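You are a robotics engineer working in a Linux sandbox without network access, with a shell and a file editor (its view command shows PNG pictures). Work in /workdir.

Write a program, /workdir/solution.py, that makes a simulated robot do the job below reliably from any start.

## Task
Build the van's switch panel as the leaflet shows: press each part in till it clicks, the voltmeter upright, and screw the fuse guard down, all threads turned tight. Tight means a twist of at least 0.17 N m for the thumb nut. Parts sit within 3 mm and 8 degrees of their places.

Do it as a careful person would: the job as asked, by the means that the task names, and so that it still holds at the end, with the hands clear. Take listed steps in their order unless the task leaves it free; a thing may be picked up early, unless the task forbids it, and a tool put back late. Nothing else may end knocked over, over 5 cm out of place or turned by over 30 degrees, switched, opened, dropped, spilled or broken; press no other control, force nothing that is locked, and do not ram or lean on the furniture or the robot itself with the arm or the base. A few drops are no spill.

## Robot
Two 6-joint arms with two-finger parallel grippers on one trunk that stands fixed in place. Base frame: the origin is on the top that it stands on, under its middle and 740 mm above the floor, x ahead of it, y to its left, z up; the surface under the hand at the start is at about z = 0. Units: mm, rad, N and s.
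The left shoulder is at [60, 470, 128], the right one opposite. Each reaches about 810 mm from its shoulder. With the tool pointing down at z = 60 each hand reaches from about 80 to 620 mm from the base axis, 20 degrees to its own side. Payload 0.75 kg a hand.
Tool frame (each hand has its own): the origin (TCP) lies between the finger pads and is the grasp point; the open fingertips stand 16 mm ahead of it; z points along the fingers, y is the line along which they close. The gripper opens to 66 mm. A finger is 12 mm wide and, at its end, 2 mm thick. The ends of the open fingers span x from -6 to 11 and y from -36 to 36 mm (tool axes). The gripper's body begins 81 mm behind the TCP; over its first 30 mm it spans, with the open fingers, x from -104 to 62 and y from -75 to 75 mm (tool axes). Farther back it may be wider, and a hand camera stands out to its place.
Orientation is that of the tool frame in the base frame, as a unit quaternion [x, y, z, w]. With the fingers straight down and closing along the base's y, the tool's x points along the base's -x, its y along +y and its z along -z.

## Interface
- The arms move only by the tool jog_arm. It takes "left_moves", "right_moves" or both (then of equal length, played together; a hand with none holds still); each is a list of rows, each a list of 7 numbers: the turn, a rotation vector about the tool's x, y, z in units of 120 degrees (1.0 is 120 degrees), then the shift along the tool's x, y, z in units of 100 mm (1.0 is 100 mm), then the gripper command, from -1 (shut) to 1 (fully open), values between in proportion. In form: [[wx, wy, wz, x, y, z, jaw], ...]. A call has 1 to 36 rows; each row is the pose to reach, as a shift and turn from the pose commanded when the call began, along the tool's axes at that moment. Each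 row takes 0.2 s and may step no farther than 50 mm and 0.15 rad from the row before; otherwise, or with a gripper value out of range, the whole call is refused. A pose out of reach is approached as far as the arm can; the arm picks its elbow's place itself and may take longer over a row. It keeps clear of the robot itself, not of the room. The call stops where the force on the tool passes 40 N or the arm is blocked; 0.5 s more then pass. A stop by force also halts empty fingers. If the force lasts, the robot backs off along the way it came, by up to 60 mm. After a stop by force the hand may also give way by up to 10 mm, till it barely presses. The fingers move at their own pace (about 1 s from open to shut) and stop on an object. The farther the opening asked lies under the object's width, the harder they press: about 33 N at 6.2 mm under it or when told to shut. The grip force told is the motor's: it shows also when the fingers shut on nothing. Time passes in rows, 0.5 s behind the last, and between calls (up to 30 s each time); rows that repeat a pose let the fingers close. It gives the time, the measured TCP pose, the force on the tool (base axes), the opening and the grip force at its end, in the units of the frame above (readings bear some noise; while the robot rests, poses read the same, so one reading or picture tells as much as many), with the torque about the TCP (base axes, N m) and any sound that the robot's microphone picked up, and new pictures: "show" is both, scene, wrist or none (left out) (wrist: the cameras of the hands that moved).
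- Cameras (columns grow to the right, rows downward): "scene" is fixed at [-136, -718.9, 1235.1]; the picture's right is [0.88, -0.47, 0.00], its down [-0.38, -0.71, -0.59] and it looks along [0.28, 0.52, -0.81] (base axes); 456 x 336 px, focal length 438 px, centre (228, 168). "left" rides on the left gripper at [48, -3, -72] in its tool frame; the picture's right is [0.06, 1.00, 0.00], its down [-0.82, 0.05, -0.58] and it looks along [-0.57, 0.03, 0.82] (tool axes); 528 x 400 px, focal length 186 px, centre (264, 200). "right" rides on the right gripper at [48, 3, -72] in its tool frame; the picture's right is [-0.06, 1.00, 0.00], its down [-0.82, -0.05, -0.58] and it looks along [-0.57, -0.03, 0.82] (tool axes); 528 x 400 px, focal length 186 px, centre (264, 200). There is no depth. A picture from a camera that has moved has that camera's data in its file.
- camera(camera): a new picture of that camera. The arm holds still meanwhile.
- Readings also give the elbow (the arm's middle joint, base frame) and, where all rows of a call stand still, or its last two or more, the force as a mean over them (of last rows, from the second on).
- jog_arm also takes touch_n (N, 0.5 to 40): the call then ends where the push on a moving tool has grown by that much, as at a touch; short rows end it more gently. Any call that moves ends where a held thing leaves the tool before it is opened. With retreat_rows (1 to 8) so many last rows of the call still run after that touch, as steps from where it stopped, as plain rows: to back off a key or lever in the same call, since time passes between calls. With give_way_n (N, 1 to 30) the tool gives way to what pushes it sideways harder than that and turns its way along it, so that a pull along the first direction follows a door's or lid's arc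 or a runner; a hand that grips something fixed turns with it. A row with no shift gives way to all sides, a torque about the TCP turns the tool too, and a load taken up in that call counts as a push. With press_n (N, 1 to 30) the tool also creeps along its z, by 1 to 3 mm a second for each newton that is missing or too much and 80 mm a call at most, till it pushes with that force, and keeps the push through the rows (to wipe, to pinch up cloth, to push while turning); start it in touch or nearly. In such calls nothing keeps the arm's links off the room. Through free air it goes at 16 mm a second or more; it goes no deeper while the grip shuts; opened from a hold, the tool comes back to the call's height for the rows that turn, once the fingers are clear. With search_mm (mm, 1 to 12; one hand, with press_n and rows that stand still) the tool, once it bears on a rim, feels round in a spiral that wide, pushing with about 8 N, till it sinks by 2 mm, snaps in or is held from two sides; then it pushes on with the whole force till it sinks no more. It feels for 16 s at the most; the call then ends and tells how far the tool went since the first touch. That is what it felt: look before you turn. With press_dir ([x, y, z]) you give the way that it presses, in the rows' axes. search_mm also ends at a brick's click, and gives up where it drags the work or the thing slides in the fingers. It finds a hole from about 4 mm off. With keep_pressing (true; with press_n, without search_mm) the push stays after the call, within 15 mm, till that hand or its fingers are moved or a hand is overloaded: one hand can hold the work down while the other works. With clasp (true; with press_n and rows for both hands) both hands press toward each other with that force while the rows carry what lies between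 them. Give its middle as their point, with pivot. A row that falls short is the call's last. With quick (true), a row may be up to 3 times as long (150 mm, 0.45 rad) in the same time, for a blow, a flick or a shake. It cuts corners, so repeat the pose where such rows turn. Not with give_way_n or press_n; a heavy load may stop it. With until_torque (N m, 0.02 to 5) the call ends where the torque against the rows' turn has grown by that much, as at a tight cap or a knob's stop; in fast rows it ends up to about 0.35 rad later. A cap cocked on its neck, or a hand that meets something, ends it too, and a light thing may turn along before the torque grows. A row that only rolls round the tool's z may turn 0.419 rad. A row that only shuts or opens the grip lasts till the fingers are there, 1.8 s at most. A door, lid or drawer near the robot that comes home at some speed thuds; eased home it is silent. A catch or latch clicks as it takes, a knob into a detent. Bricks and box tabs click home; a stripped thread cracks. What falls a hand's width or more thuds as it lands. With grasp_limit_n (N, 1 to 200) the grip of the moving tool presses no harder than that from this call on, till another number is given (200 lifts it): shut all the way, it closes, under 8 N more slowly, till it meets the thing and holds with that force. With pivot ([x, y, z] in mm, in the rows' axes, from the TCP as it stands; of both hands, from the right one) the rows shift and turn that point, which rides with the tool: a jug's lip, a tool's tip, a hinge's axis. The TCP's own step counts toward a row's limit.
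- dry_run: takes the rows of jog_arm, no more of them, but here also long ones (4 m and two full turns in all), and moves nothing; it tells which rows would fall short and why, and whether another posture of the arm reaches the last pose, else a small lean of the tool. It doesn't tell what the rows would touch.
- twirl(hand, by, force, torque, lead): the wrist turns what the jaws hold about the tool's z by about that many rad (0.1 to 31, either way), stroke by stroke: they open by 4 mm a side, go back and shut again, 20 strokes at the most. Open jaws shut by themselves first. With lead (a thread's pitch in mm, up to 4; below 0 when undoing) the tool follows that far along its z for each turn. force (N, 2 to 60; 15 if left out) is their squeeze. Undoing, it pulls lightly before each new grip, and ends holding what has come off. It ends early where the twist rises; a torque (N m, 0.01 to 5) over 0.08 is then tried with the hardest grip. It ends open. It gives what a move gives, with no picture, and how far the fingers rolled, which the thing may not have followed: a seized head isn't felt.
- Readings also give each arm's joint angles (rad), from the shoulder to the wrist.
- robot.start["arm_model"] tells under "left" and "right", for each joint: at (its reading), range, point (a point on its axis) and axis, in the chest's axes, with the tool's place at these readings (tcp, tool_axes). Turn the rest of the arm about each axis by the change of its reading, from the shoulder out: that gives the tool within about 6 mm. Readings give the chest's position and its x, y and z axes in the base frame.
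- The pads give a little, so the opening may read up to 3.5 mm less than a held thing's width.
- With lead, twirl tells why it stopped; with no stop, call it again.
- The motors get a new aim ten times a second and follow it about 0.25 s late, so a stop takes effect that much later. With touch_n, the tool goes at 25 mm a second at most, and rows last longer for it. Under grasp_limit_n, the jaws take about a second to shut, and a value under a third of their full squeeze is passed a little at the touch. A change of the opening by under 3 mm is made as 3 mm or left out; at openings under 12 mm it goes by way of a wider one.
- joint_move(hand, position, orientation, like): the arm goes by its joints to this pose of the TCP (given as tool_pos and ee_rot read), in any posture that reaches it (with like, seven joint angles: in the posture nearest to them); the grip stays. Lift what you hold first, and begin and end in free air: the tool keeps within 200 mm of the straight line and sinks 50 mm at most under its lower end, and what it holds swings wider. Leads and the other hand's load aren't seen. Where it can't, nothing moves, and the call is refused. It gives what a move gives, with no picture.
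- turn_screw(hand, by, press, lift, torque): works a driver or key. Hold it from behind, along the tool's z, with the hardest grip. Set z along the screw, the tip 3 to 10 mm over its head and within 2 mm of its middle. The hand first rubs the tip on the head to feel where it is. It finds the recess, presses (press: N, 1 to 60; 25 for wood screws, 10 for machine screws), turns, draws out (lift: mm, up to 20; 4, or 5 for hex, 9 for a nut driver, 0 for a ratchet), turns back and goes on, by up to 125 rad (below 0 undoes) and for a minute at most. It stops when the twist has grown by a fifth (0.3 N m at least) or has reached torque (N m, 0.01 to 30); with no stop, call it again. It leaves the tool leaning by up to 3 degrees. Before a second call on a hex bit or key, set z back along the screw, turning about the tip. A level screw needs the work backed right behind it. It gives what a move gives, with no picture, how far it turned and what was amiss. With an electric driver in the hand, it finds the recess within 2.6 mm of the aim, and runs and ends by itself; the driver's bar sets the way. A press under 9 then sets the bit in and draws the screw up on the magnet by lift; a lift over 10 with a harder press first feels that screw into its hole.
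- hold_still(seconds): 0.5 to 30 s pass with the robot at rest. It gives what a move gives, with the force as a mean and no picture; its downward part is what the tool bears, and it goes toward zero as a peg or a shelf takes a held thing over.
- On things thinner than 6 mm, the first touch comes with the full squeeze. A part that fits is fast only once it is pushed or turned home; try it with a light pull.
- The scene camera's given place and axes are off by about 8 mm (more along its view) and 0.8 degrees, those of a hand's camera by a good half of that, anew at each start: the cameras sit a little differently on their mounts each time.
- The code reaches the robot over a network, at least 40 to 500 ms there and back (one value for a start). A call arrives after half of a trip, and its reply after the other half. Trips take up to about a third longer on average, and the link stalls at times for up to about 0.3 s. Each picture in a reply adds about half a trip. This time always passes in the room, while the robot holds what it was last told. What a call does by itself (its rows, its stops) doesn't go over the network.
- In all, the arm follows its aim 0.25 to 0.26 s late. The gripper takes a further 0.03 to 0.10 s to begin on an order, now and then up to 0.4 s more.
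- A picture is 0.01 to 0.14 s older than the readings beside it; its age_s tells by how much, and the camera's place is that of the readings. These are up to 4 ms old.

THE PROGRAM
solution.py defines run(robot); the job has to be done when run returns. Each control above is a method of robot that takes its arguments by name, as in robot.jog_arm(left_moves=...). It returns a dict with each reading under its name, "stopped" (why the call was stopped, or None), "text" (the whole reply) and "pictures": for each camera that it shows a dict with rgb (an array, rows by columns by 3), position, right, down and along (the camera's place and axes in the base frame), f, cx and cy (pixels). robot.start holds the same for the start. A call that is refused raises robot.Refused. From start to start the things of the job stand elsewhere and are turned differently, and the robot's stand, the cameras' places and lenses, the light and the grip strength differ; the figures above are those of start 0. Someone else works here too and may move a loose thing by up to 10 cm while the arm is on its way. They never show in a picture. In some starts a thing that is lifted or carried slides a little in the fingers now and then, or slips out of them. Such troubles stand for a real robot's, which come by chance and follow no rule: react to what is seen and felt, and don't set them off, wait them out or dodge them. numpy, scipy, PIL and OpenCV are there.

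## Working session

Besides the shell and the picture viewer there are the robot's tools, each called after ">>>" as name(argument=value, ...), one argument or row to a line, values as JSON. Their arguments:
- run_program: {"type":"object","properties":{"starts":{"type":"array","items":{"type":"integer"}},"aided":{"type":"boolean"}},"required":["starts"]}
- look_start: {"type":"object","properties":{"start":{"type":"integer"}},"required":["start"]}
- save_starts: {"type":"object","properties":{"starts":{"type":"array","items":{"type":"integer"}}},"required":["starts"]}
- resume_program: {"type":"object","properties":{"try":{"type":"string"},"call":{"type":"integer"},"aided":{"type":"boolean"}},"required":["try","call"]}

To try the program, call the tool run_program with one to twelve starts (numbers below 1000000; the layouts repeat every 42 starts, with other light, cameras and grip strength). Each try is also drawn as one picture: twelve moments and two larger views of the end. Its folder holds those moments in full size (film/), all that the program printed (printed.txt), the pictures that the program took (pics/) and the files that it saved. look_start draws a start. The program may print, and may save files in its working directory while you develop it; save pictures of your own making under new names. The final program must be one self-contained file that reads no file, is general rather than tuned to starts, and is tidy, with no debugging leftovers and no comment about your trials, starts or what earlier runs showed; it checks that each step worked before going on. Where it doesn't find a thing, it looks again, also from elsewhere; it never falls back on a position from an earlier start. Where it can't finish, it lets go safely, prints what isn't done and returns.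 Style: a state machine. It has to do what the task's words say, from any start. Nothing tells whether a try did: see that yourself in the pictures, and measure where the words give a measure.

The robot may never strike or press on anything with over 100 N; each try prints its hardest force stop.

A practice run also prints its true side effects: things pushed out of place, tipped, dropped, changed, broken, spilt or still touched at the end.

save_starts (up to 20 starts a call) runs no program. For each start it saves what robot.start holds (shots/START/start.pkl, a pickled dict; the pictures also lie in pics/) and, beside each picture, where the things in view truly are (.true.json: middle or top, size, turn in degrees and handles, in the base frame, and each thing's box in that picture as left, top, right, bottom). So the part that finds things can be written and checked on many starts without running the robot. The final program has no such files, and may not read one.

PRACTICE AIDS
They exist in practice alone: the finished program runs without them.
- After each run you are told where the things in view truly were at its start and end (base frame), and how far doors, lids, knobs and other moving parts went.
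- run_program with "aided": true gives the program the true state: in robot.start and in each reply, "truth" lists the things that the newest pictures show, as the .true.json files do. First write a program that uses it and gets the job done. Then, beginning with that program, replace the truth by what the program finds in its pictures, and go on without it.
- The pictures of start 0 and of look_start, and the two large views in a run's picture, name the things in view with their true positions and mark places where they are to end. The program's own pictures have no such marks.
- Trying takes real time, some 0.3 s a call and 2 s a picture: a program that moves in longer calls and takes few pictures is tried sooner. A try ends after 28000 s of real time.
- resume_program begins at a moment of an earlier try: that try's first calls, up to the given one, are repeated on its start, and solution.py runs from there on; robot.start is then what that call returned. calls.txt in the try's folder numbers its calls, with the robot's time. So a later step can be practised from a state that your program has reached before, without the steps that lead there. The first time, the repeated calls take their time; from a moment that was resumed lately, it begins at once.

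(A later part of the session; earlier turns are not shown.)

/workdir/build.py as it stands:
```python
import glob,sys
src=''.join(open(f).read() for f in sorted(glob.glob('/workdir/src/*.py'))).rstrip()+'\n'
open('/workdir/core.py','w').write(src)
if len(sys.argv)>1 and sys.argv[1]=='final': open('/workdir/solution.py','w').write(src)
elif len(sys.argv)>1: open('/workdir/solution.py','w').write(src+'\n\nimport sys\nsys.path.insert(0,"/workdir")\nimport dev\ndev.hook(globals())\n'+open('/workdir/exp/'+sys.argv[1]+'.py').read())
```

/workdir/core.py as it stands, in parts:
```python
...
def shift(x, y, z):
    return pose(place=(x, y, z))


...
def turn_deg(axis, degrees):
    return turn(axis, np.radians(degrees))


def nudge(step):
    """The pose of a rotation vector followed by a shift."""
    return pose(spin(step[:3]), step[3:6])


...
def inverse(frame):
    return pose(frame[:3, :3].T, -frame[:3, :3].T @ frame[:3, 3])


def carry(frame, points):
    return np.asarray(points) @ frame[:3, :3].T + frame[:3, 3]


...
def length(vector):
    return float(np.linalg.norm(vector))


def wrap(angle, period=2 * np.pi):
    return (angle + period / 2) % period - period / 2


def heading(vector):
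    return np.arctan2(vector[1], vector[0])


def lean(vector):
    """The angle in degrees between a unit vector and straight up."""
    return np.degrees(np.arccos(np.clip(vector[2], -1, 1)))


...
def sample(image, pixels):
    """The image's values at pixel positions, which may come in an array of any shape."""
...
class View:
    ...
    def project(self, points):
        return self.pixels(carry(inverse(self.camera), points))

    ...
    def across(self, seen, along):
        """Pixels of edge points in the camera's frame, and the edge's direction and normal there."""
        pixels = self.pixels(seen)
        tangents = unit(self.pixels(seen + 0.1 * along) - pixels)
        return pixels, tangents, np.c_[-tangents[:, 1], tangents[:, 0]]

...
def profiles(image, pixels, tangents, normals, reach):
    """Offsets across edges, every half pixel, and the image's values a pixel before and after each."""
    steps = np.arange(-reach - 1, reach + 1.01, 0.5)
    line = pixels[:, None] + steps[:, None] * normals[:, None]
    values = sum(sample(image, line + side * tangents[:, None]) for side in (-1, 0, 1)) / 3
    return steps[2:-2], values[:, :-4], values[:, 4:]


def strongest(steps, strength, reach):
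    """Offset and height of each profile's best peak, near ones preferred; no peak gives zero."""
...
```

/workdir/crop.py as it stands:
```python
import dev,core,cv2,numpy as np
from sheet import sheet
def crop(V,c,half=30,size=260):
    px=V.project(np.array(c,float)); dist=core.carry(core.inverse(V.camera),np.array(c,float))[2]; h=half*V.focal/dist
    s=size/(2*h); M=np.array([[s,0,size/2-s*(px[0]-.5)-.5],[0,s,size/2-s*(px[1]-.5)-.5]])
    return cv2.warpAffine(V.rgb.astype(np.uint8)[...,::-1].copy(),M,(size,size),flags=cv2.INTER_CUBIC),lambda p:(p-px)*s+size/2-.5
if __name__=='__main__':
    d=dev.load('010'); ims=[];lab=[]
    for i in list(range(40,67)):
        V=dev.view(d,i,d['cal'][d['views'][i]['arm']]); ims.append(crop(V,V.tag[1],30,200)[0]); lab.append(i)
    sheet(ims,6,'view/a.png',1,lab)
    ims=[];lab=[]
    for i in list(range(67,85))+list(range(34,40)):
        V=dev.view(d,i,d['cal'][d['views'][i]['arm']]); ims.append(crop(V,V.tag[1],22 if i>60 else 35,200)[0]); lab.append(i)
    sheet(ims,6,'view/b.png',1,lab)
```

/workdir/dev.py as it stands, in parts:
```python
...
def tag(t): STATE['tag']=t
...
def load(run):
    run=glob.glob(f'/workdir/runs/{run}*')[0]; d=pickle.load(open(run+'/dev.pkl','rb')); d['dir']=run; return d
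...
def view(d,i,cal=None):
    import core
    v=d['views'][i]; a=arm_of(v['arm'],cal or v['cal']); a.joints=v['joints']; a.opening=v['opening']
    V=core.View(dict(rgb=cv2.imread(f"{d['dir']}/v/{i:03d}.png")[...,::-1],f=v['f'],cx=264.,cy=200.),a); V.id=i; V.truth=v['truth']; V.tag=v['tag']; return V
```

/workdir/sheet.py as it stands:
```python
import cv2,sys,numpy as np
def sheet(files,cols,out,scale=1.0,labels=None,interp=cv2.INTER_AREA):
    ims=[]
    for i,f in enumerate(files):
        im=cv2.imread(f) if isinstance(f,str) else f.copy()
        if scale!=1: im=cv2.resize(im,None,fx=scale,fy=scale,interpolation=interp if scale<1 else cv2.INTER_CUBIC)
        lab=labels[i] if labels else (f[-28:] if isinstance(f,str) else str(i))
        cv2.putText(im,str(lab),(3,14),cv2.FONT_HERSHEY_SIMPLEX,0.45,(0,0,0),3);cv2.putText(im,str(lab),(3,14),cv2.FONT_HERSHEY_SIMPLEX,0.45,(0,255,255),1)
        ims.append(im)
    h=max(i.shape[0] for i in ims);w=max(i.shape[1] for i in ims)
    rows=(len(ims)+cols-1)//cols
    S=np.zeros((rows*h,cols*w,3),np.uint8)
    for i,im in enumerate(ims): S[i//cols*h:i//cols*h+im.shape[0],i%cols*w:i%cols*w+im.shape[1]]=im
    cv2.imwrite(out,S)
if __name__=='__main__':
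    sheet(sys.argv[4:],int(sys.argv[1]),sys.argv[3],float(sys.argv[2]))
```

View /workdir/view/a.png

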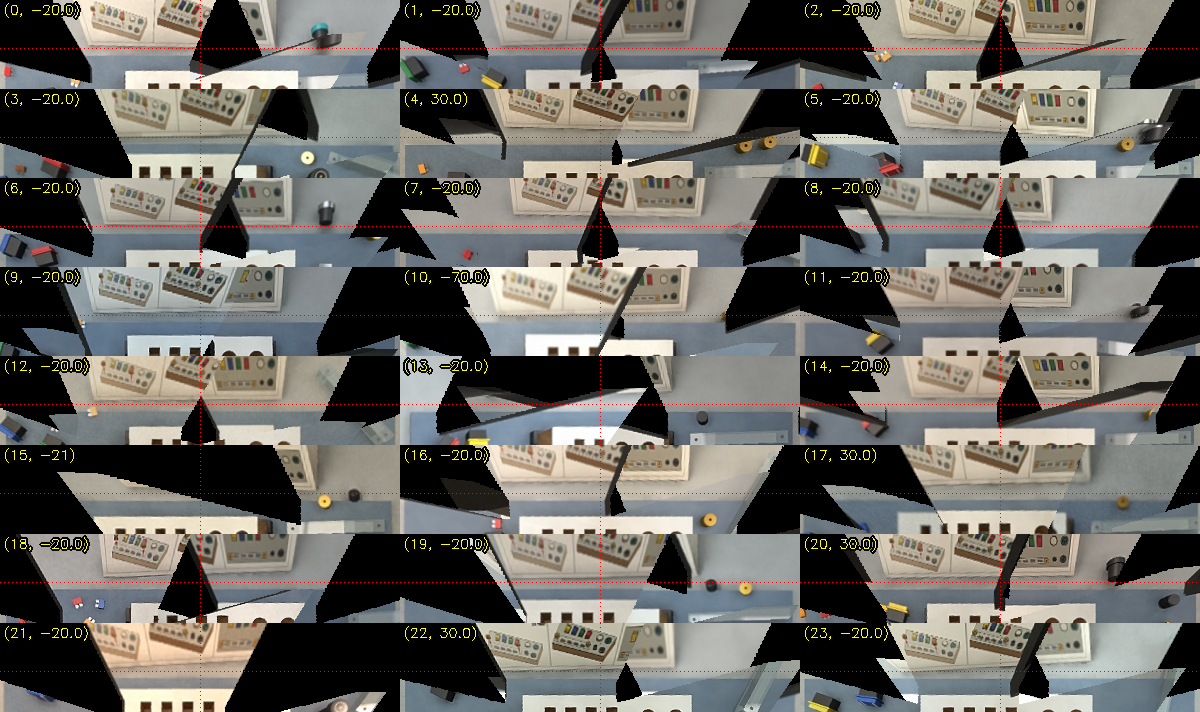

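```bash
cd /workdir && cat > t4.py <<'E'
import dev,cv2,numpy as np
from core import *
from sheet import sheet
d=dev.load('010'); Vs={i:dev.view(d,i,d['cal'][d['views'][i]['arm']]) for i in list(range(0,20))+[20,30,34,45,46]}
def plane(V,x0,ln,yaw=0):
    S,Y=np.meshgrid(np.arange(340,0,-2.),np.arange(290,-250,-2.),indexing='ij'); P=np.stack([x0+S*np.sin(np.radians(ln))+Y*np.radians(yaw),Y,S*np.cos(np.radians(ln))],-1); px=V.project(P); return sample(V.rgb,px),sample(V.free,px)
best=[]
for x0 in range(140,175,3):
  for ln in range(15,45,2):
    t=0
    for i,j in((0,10),(0,1),(10,2),(0,30)):
      (a,f),(b,g)=plane(Vs[i],x0,ln),plane(Vs[j],x0,ln); m=(f*g>.9); m[:40]=0; m[:,:40]=0;m[:,-50:]=0
      if m.sum()>200: t+=np.corrcoef(a.mean(2)[m],b.mean(2)[m])[0,1]
    best.append((t,x0,ln))
best.sort(reverse=True); print(best[:4]); _,x0,ln=best[0]
ims=[(lambda a,f:(a*f[...,None]).astype(np.uint8)[...,::-1])(*plane(Vs[i],x0,ln)) for i in(0,10,30,1)]
sheet(ims,4,'view/b.png')
def rect(ids,z,x0,x1,y0,y1,st):
    X,Y=np.meshgrid(np.arange(x1,x0,-st),np.arange(y1,y0,-st),indexing='ij'); acc=0;w=0
    for i in ids:
        px=Vs[i].project(np.stack([X,Y,0*X+z],-1)); f=sample(Vs[i].free,px)[...,None]; acc=acc+sample(Vs[i].rgb,px)*f; w=w+f
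    im=(acc/(w+1e-6)).astype(np.uint8)[...,::-1].copy()
    im[(abs(wrap(X,50))<st/2)&(abs(wrap(Y,4))<1)|(abs(wrap(Y,50))<st/2)&(abs(wrap(X,4))<1)]=(0,0,255); return im
sheet([rect(range(10),21,-50,50,150,450,.5),rect(range(10),9,-50,50,150,450,.5),rect(range(10),20,-110,110,120,220,.5).transpose(1,0,2),rect(range(10,20),20,-110,110,-220,-120,.5).transpose(1,0,2)],2,'view/a.png')
a=cv2.imread('view/a.png');b=cv2.imread('view/b.png'); sheet([a,b],1,'view/a.png')
E
python3 t4.py
```

```text
[(np.float64(2.820533856122288), 155, 29), (np.float64(2.8139036216680178), 149, 31), (np.float64(2.737008177496048), 146, 31), (np.float64(2.6950664398602227), 158, 29)]
```

View /workdir/view/a.png

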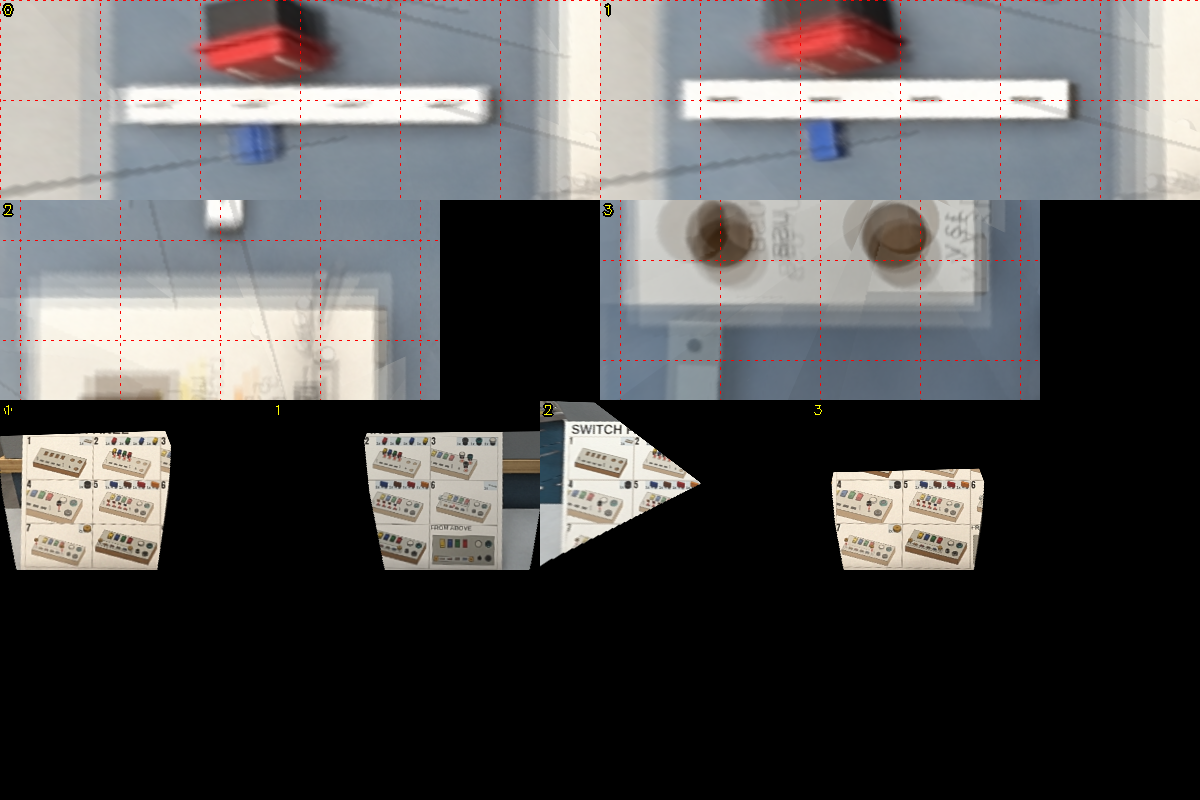

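```bash
cd /workdir && cat > src/b_kit.py <<'E'
# ----------------------------------------------------------------------------------------------
# Shapes
# ----------------------------------------------------------------------------------------------

class Solid:
    """A painted box between two corners."""

    def __init__(self, paint, size, heights, at=(0, 0)):
        half = np.multiply(size, (0.5, 0.5))
        self.paint = paint
        self.low, self.high = np.r_[at - half, heights[0]], np.r_[at + half, heights[1]]
        self.middle, self.half = (self.low + self.high) / 2, (self.high - self.low) / 2

    def spans(self, eye, rays):
        first, second = (self.low - eye) / rays, (self.high - eye) / rays
        return np.minimum(first, second), np.maximum(first, second)

    def entry(self, eye, rays):
        """How far along each ray the solid begins; infinite where the ray misses it."""
        near, far = self.spans(eye, rays)
        near = np.maximum(np.maximum(near[:, 0], near[:, 1]), near[:, 2])
        far = np.minimum(np.minimum(far[:, 0], far[:, 1]), far[:, 2])
        return np.where((near < far) & (near > 0), near, np.inf)

    def edges(self, eye, spacing):
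        """Points on the edges that the eye faces, and the edges' directions."""
        points, directions = [], []
        for axis, signs in itertools.product(range(3), itertools.product((-1, 1), repeat=2)):
            corner = np.insert(signs, axis, 0)
            if (corner * (eye - self.middle) > self.half).any():
                count = int(2 * self.half[axis] / spacing)
                along = np.eye(3)[axis]
                points.append(self.middle + (corner + np.outer(spread(count), along)) * self.half)
                directions += [along] * count
        return np.vstack(points + [np.zeros((0, 3))]), np.reshape(directions, (-1, 3))


class Drum(Solid):
    """A painted cylinder along z."""

    def spans(self, eye, rays):
        near, far = super().spans(eye, rays)
        offset, flat = (eye - self.middle)[:2], rays[:, :2]
        speed, ahead = (flat ** 2).sum(1), -flat @ offset
        chord = np.sqrt(np.maximum(ahead ** 2 - speed * (offset @ offset - self.half[0] ** 2), 0))
        near[:, 0], far[:, 0] = (ahead - chord) / speed, (ahead + chord) / speed
        return near, far

    def edges(self, eye, spacing):
        offset, radius = eye - self.middle, self.half[0]
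        angles = np.pi * spread(int(2 * np.pi * radius / spacing))
        outward = np.c_[np.cos(angles), np.sin(angles), 0 * angles]
        points, directions = [], []
        for end in (-1, 1):
            faced = outward[(outward @ offset > radius) | (end * offset[2] > self.half[2])]
            points.append(self.middle + radius * faced + (0, 0, end * self.half[2]))
            directions.append(np.cross((0, 0, 1), faced))
        if length(offset[:2]) > radius:
            heights = spread(int(2 * self.half[2] / spacing)) * self.half[2]
            for angle in heading(offset) + np.array([-1, 1]) * np.arccos(radius / length(offset[:2])):
                points.append(self.middle + [(radius * np.cos(angle), radius * np.sin(angle), 0)]
                              + np.outer(heights, (0, 0, 1)))
                directions.append(np.tile((0, 0, 1), (len(heights), 1)))
        return np.vstack(points), np.vstack(directions)


def spread(count):
    """So many evenly spaced values that lie well inside -1 to 1."""
    return (2 * np.arange(count) + 1) / max(count, 1) - 1


def first_hit(solids, eye, rays):
    """The index of the solid that each ray meets first, -1 for none, and how far along it."""
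    rays = np.where(rays == 0, 1e-9, rays)
    entries = np.array([solid.entry(eye, rays) for solid in solids])
    depth = entries.min(0)
    return np.where(np.isfinite(depth), entries.argmin(0), -1), depth


# ----------------------------------------------------------------------------------------------
# The kit
# ----------------------------------------------------------------------------------------------

MAT, FACE = 9.0, 54.0
CONSOLE = (150.0, 320.0)
COLUMNS = (108.0, 69.0, 30.0, -9.0)
ROCKER_ROW, FUSE_ROW = 33.9, -46.0
ROCKER_HOLE, ROUND_HOLE = (36.2, 20.8), 28.4
ROUND_HOLES = {"voltmeter": (33.9, -78.0), "charger": (33.9, -130.0), "outlet": (-40.0, -130.0)}


E
python3 build.py; cat > meas.py <<'E'
"""fit pose+dims of a parametric solid model to edges in several views"""
import dev,cv2,numpy as np
from core import *
from crop import crop
from sheet import sheet
def visible(solids,eye,pts):
    i,dep=first_hit(solids,eye,pts-eye); return dep>1-.6/np.linalg.norm(pts-eye,axis=1)
def marks(solids,V,P,sp,use=None):
    C=inverse(V.camera)@P; eye=inverse(C)[:3,3]; out=[]
    for k,s in enumerate(solids):
        if use is not None and k not in use: continue
        p,a=s.edges(eye,sp)
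        if not len(p): continue
        m=visible(solids,eye,p); p,a=p[m],a[m]
        out.append((k,(p-s.middle)/s.half,a))
    return out,C
def fit(make,dims,P,Vs,free=(0,1,2,3,4,5),sp=1.5,reaches=(6,4,3,2,2,1.5,1.5),thr=12,use=None,prior=.02,only_change=True):
    dims=np.array(dims,float); d0=dims.copy()
    for w in reaches:
        S=make(dims); obs=[]
        for V in Vs:
            ms,C=marks(S,V,P,sp,use)
            for k,u,a in ms:
                if not len(u): continue
                px,t,n=V.across(carry(C,S[k].middle+u*S[k].half),a@C[:3,:3].T)
                st,b,af=profiles(V.rgb,px,t,n,w); off,h=strongest(st,np.linalg.norm(af-b,axis=-1),w)
                g=(h>thr)&(profiles(V.free,px,t,n,w)[1].min(1)>.99)
                if only_change:
                    cam=inverse(P)@V.camera; l=[first_hit(S,cam[:3,3],V.rays(px+e*n)@P[:3,:3])[0] for e in(-.4,.4)]; nm=np.array([s.paint for s in S]+['bg']); g&=nm[l[0]]!=nm[l[1]]
                obs.append((V,k,u[g],(px+off[:,None]*n)[g],n[g]))
        def res(x):
            e=np.zeros(6); e[list(free)]=x[:len(free)]; Q=P@nudge(e); S=make(x[len(free):])
            return np.concatenate([((V.project(carry(Q,S[k].middle+u*S[k].half))-f)*n).sum(1) for V,k,u,f,n in obs]+[prior*(x[len(free):]-d0)*(50 if w>3 else 1)])
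        o=least_squares(res,np.r_[np.zeros(len(free)),dims],loss='cauchy',f_scale=w/5); e=np.zeros(6); e[list(free)]=o.x[:len(free)]; P=P@nudge(e); dims=o.x[len(free):]
    return P,dims,np.median(abs(o.fun)),len(o.fun)
def draw(S,P,Vs,half=30,size=300,sp=1.5):
    ims=[]
    for V in Vs:
        im,f=crop(V,P[:3,3],half,size); im=(255*(im/255.)**.7).astype(np.uint8)
        for k,u,a in marks(S,V,P,sp)[0]:
            for p in f(V.project(carry(P,S[k].middle+u*S[k].half))): cv2.circle(im,tuple(np.round(p*16).astype(int)),10,(0,0,255) if S[k].paint!='red' else (0,255,0),-1,cv2.LINE_AA,4)
        ims.append(im)
    return ims
E
cat > t5.py <<'E'
from meas import *
d=dev.load('010'); G=lambda ids:[dev.view(d,i,d['cal'][d['views'][i]['arm']]) for i in ids]
for ids in (list(range(10))+list(range(40,51)),list(range(10,20))+list(range(51,85))):
    print('mat',fit(lambda x:[Solid('a',(x[0],x[1]),(x[2]-.1,x[2]),np.array(x[3:5]))],[280,860,7,-10,0],np.eye(4),G(ids),(),sp=6,reaches=(12,10,8,6,4,3,3,2,2),prior=.001)[1:])
print('rack',fit(lambda x:[Solid('a',(x[0],x[1]),(x[2]-.1,x[2]),np.array(x[3:5]))],[20,194,10,0,312],np.eye(4),G(list(range(10))+list(range(45,51))),(),sp=3,reaches=(8,6,4,3,3,2,2),prior=.001)[1:])
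ims=[]
Vs=G(range(73,79)); mk=lambda x:[Drum('a',x[0],(-x[1],0)),Drum('b',x[2],(0,.05))]
P,x,e,n=fit(mk,[25,10,6],shift(*Vs[0].tag[1])@shift(0,0,6),Vs,(3,4,5)); print('nut',P[:3,3],Vs[0].tag[1],x,e,n); ims+=draw(mk(x),P,Vs[:4],20)
Vs=G(range(67,73)); mk=lambda x:[Drum('a',x[0],(-x[1],-1)),Drum('b',x[2],(-1,0))]
P,x,e,n=fit(mk,[23,16,22],shift(*Vs[0].tag[1])@shift(0,0,8),Vs,(3,4,5)); print('knob',P[:3,3],Vs[0].tag[1],x,e,n); ims+=draw(mk(x),P,Vs[:4],20)
Vs=G(range(62,67)); mk=lambda x:[Drum('a',x[0],(-x[1],-10)),Drum('a',x[2],(-10,-x[3])),Drum('a',x[4],(-2,0)),Drum('w',x[5],(0,.05)),Drum('a',x[6],(0,.1)),Drum('g',x[7],(0,.15))]
P,x,e,n=fit(mk,[28,34,36,1.5,33,22,19,4],shift(*Vs[0].tag[1])@shift(0,0,17),Vs,(3,4,5)); print('outlet',P[:3,3],Vs[0].tag[1],x,e,n); ims+=draw(mk(x),P,Vs[:4],30)
Vs=G(range(51,56)); mk=lambda x:[Drum('a',x[0],(-x[1],-10)),Drum('s',x[2],(-x[5],-x[3])),Drum('w',x[4],(-2,0))]
P,x,e,n=fit(mk,[28,34,36,1.5,32,10],shift(*Vs[0].tag[1])@shift(0,0,17),Vs,(3,4,5)); print('volt',P[:3,3],Vs[0].tag[1],x,e,n); ims+=draw(mk(x),P,Vs[:4],30)
sheet(ims,4,'view/a.png')
E
python3 t5.py
```

```text
mat (array([280.11, 860.26,   3.64,  -9.48,  -0.33]), np.float64(0.23531367580552873), 1795)
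mat (array([280.11, 999.62,   3.45, -10.57,  69.78]), np.float64(0.3702710484292648), 3773)
rack (array([ 18.87, 190.74,  11.35,   0.19, 309.93]), np.float64(0.11641537057067833), 1355)
nut [   4.01 -296.28   16.07] [   5. -296.   16.] [25.47 -0.18  6.  ] 0.19730660048524784 317
knob [ -14.97 -354.12   18.81] [ -14. -354.   17.] [24.09 15.05 23.84] 0.3411505020536011 494
outlet [-141.29 -177.56   38.47] [-141. -178.   26.] [28.17 32.92 35.79  1.16 33.69 21.34 18.17  4.05] 0.22272067470841914 890
volt [-124.78 -247.79   37.81] [-124. -248.   26.] [28.92 31.43 34.19  0.19 34.07  0.79] 0.12013310881164746 552
```

View /workdir/view/a.png

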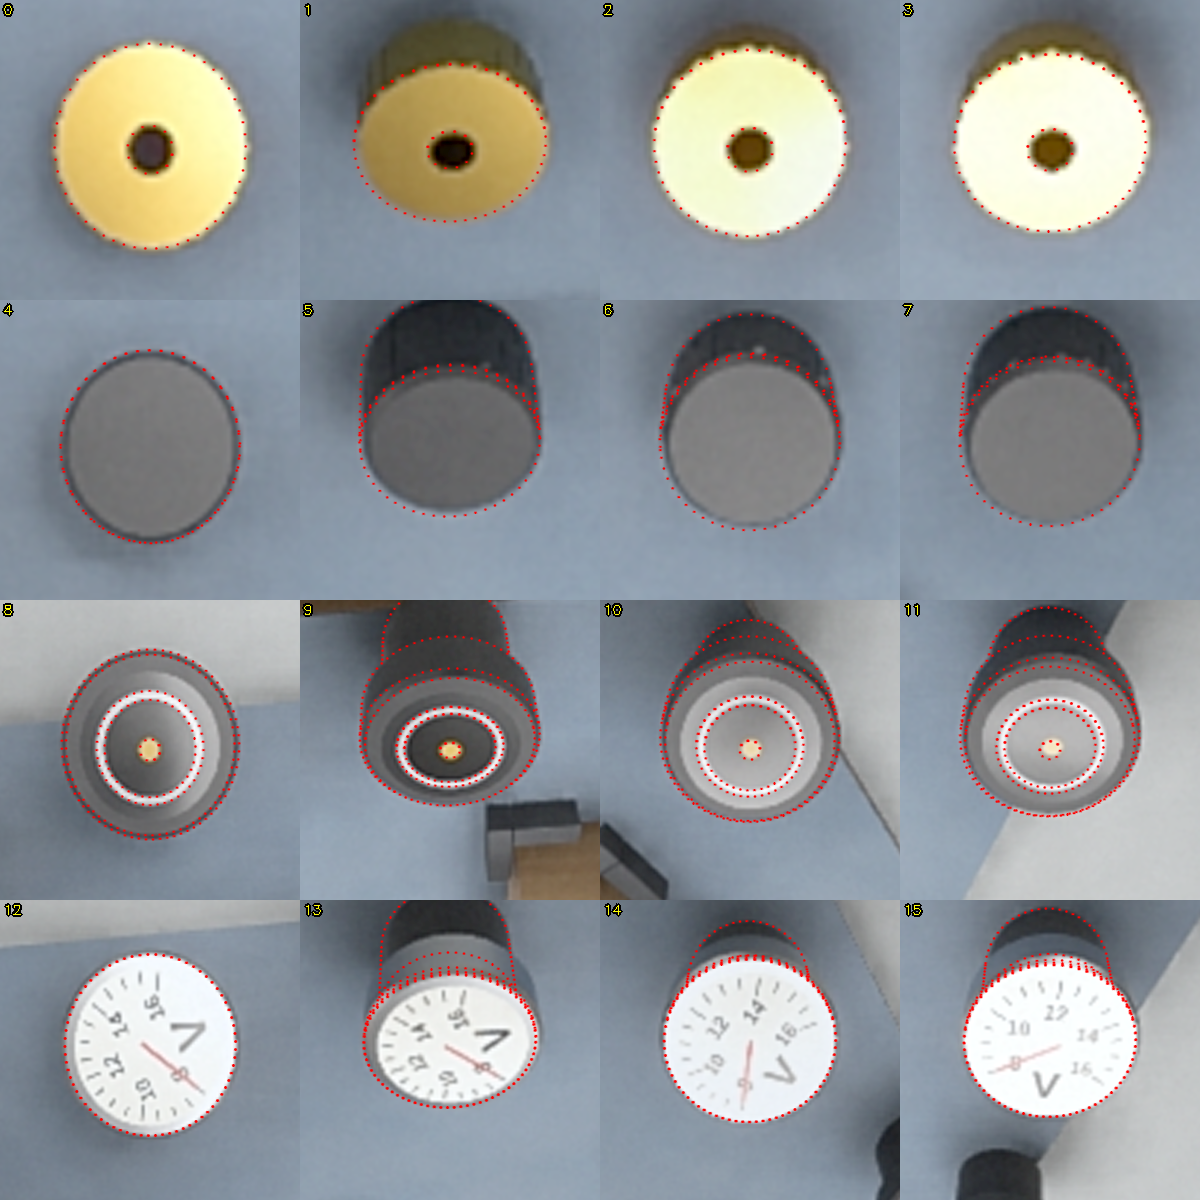

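```bash
cd /workdir && sed -i 's/^MAT, FACE = 9.0, 54.0/MAT, FACE = 9.0, 59.4/' src/b_kit.py && python3 build.py && python3 - <<'E'
import dev,pickle
d=dev.load('010')
for n in d['cal']: d['cal'][n][2][2]+=5.4
pickle.dump(d,open(d['dir']+'/dev.pkl','wb')); print(d['cal']['left'][2],d['cal']['right'][2])
E
cat > t5.py <<'E'
from meas import *
d=dev.load('010'); G=lambda ids:[dev.view(d,i,d['cal'][d['views'][i]['arm']]) for i in ids]
ims=[]
def best(mk,x0,Vs,Ps):
    r=[fit(mk,x0,P,Vs,reaches=(8,6,4,3,2,2,1.5,1.5)) for P in Ps]; return max(r,key=lambda t:t[3]/(t[2]+.2))
def ps(V): n,c,yaw,tilt=V.tag; return [shift(*c)@turn_deg(2,yaw+a)@turn_deg(0,90)@turn_deg(2,b) for a,b in((0,0),(180,0),(90,0),(-90,0))]
Vs=G(range(40,45)); mk=lambda x:[Solid('a',(x[0],x[1]),(-17,x[2])),Solid('b',(x[3],x[4]),(x[2],x[5])),Solid('b',(x[6],x[7]),(x[5],x[8]))]
P,x,e,n=best(mk,[35.5,20,5,44,24,8,38,20,17],Vs,ps(Vs[0])); print('rocker',P[:3,3],lean(P[:3,2]),Vs[0].tag[1],x,e,n); ims+=draw(mk(x),P,Vs[:4],30)
Vs=G(range(45,51)); mk=lambda x:[Solid('a',(x[0],x[1]),(x[2],9.5)),Solid('b',(x[3],.8),(x[4],x[2]),np.array([x[5],0])),Solid('b',(x[3],.8),(x[4],x[2]),np.array([-x[5],0]))]
P,x,e,n=best(mk,[19,5,-2.5,5,-9.5,4.6],Vs,ps(Vs[0])); print('fuse',P[:3,3],lean(P[:3,2]),Vs[0].tag[1],x,e,n); ims+=draw(mk(x),P,Vs[:4],16)
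Vs=G(range(56,62)); mk=lambda x:[Drum('a',x[0],(-17,x[1])),Drum('t',x[2],(x[1],x[3])),Drum('t',x[4],(x[3],x[5])),Drum('a',x[6],(x[5],x[5]+.05))]
P,x,e,n=best(mk,[28,7,36,16,34,17,24],Vs,ps(Vs[0])); print('charger',P[:3,3],lean(P[:3,2]),Vs[0].tag[1],x,e,n); ims+=draw(mk(x),P,Vs[:4],30)
Vs=G(range(79,85)); mk=lambda x:[Drum('a',x[0],(x[1],6.5)),Drum('a',x[2],(-6.5,x[1])),Drum('d',x[3],(6.5,6.55))]
P,x,e,n=best(mk,[25,-3.5,12,6],Vs,[shift(*Vs[0].tag[1])@turn_deg(2,a)@turn_deg(0,50) for a in range(0,360,45)]); print('nut',P[:3,3],lean(P[:3,2]),Vs[0].tag[1],x,e,n); ims+=draw(mk(x),P,Vs[1:5],20)
sheet(ims,4,'view/a.png')
E
python3 t5.py
```

```text
[-342.02   21.46   -0.51] [-339.77   21.22    0.44]
rocker [-144.16  290.95   20.2 ] 85.56245795779472 [-144.  291.   21.] [35.   20.1   4.95 42.33 18.23  7.69 36.54 21.28 16.47] 0.14708720949413917 679
fuse [ 72.07 275.22  13.59] 83.02668952824678 [ 71. 275.  12.] [18.71  0.12 -3.21  5.64 -9.69  4.56] 0.18001533290902902 416
charger [ 163.2  -269.33   15.66] 81.2273575781136 [ 163. -269.   17.] [29.27  7.15 42.21 15.4  33.85 16.64 30.88] 0.24072899907111048 460
nut [ -56.04 -436.38   11.03] 50.04469362745211 [ -54. -436.   12.] [65.27 -1.76 12.    7.67] 0.17288368748087193 97
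```

View /workdir/view/a.png

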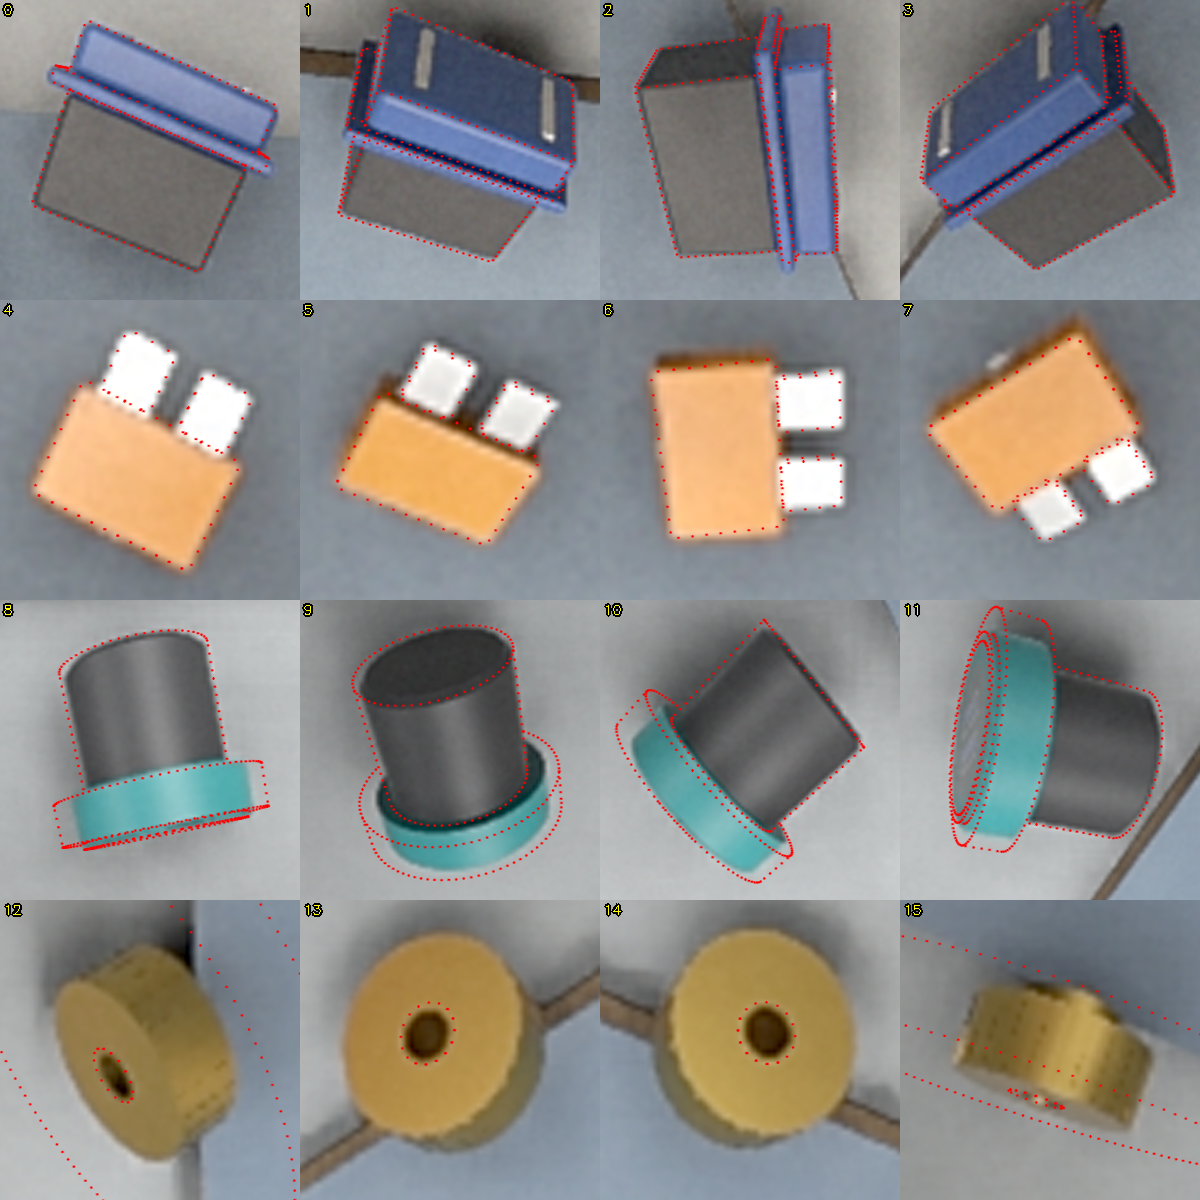

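```bash
cd /workdir && cat > t5.py <<'E'
from meas import *
d=dev.load('010'); G=lambda ids:[dev.view(d,i,d['cal'][d['views'][i]['arm']]) for i in ids]
ims=[]
def best(mk,x0,Vs,Ps,free):
    r=[fit(mk,x0,P,Vs,free,reaches=(8,6,4,4,4),prior=1)[0] for P in Ps]
    r=[fit(mk,x0,P,Vs,free,reaches=(2,2,1.5,1.5,1.5),only_change=False,prior=.3) for P in r]; return max(r,key=lambda t:t[3]/(t[2]+.2))
def ps(V): n,c,yaw,tilt=V.tag; return [shift(*c)@turn_deg(2,yaw+a)@turn_deg(0,90)@turn_deg(2,b) for a,b in((0,0),(180,0),(90,0),(-90,0))]
A=(0,1,2,3,4,5);B=(0,1,3,4,5)
Vs=G(range(40,45)); mk=lambda x:[Solid('a',(x[0],x[1]),(-17,x[2])),Solid('b',(x[3],x[4]),(x[2],x[5])),Solid('b',(x[6],x[7]),(x[5],x[8]))]
P,x,e,n=best(mk,[35.5,20,5,44,24,8,38,20,17],Vs,ps(Vs[0]),A); print('rocker',P[:3,3],lean(P[:3,2]),Vs[0].tag[1],x,e,n); ims+=draw(mk(x),P,Vs[1:4],30)
Vs=G(range(45,51)); mk=lambda x:[Solid('a',(x[0],x[1]),(x[2],9.5)),Solid('b',(x[3],.8),(x[4],x[2]),np.array([x[5],0])),Solid('b',(x[3],.8),(x[4],x[2]),np.array([-x[5],0]))]
P,x,e,n=best(mk,[19,5,-2.5,5,-9.5,4.6],Vs,ps(Vs[0]),A); print('fuse',P[:3,3],lean(P[:3,2]),Vs[0].tag[1],x,e,n); ims+=draw(mk(x),P,Vs[1:4],16)
Vs=G(range(56,62)); mk=lambda x:[Drum('a',x[0],(-17,x[1])),Drum('t',x[2],(x[1],x[3])),Drum('t',x[4],(x[3],x[5])),Drum('a',x[6],(x[5],x[5]+.05))]
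P,x,e,n=best(mk,[28,7,36,16,34,17,26],Vs,ps(Vs[0]),B); print('charger',P[:3,3],lean(P[:3,2]),Vs[0].tag[1],x,e,n); ims+=draw(mk(x),P,Vs[3:6],30)
Vs=G(range(79,85)); mk=lambda x:[Drum('a',x[0],(x[1],6.5)),Drum('a',x[2],(-6.5,x[1])),Drum('d',x[3],(6.5,6.55))]
P,x,e,n=best(mk,[25,-3.5,12,6],Vs,[shift(*Vs[0].tag[1])@turn_deg(2,a)@turn_deg(0,50) for a in range(0,360,45)],B); print('nut',P[:3,3],lean(P[:3,2]),Vs[0].tag[1],x,e,n); ims+=draw(mk(x),P,Vs[2:5],20)
for i in (34,35,38): ims.append(crop(G([i])[0],(180,-90,50),90,300)[0])
ims.append(crop(G([56])[0],(180,-90,50),90,300)[0])
sheet(ims,4,'view/a.png')
E
python3 t5.py
```

```text
rocker [-144.11  290.92   19.76] 85.86416117391302 [-144.  291.   21.] [34.79 20.9   5.06 42.51 24.65  7.14 36.71 19.39 16.71] 0.19100884474068638 990
fuse [ 71.98 275.32  12.43] 89.676478796951 [ 71. 275.  12.] [18.83  4.16 -2.71  5.61 -9.48  4.52] 0.16068958507912706 424
charger [ 163.17 -269.01   16.37] 80.44272510342097 [ 163. -269.   17.] [27.64  6.39 35.26 15.62 33.13 16.58 24.23] 0.23068176505190732 993
nut [ -55.67 -436.33   11.08] 49.3661342113626 [ -54. -436.   12.] [24.93 -3.43 12.16  5.97] 0.17566016487505454 458
```

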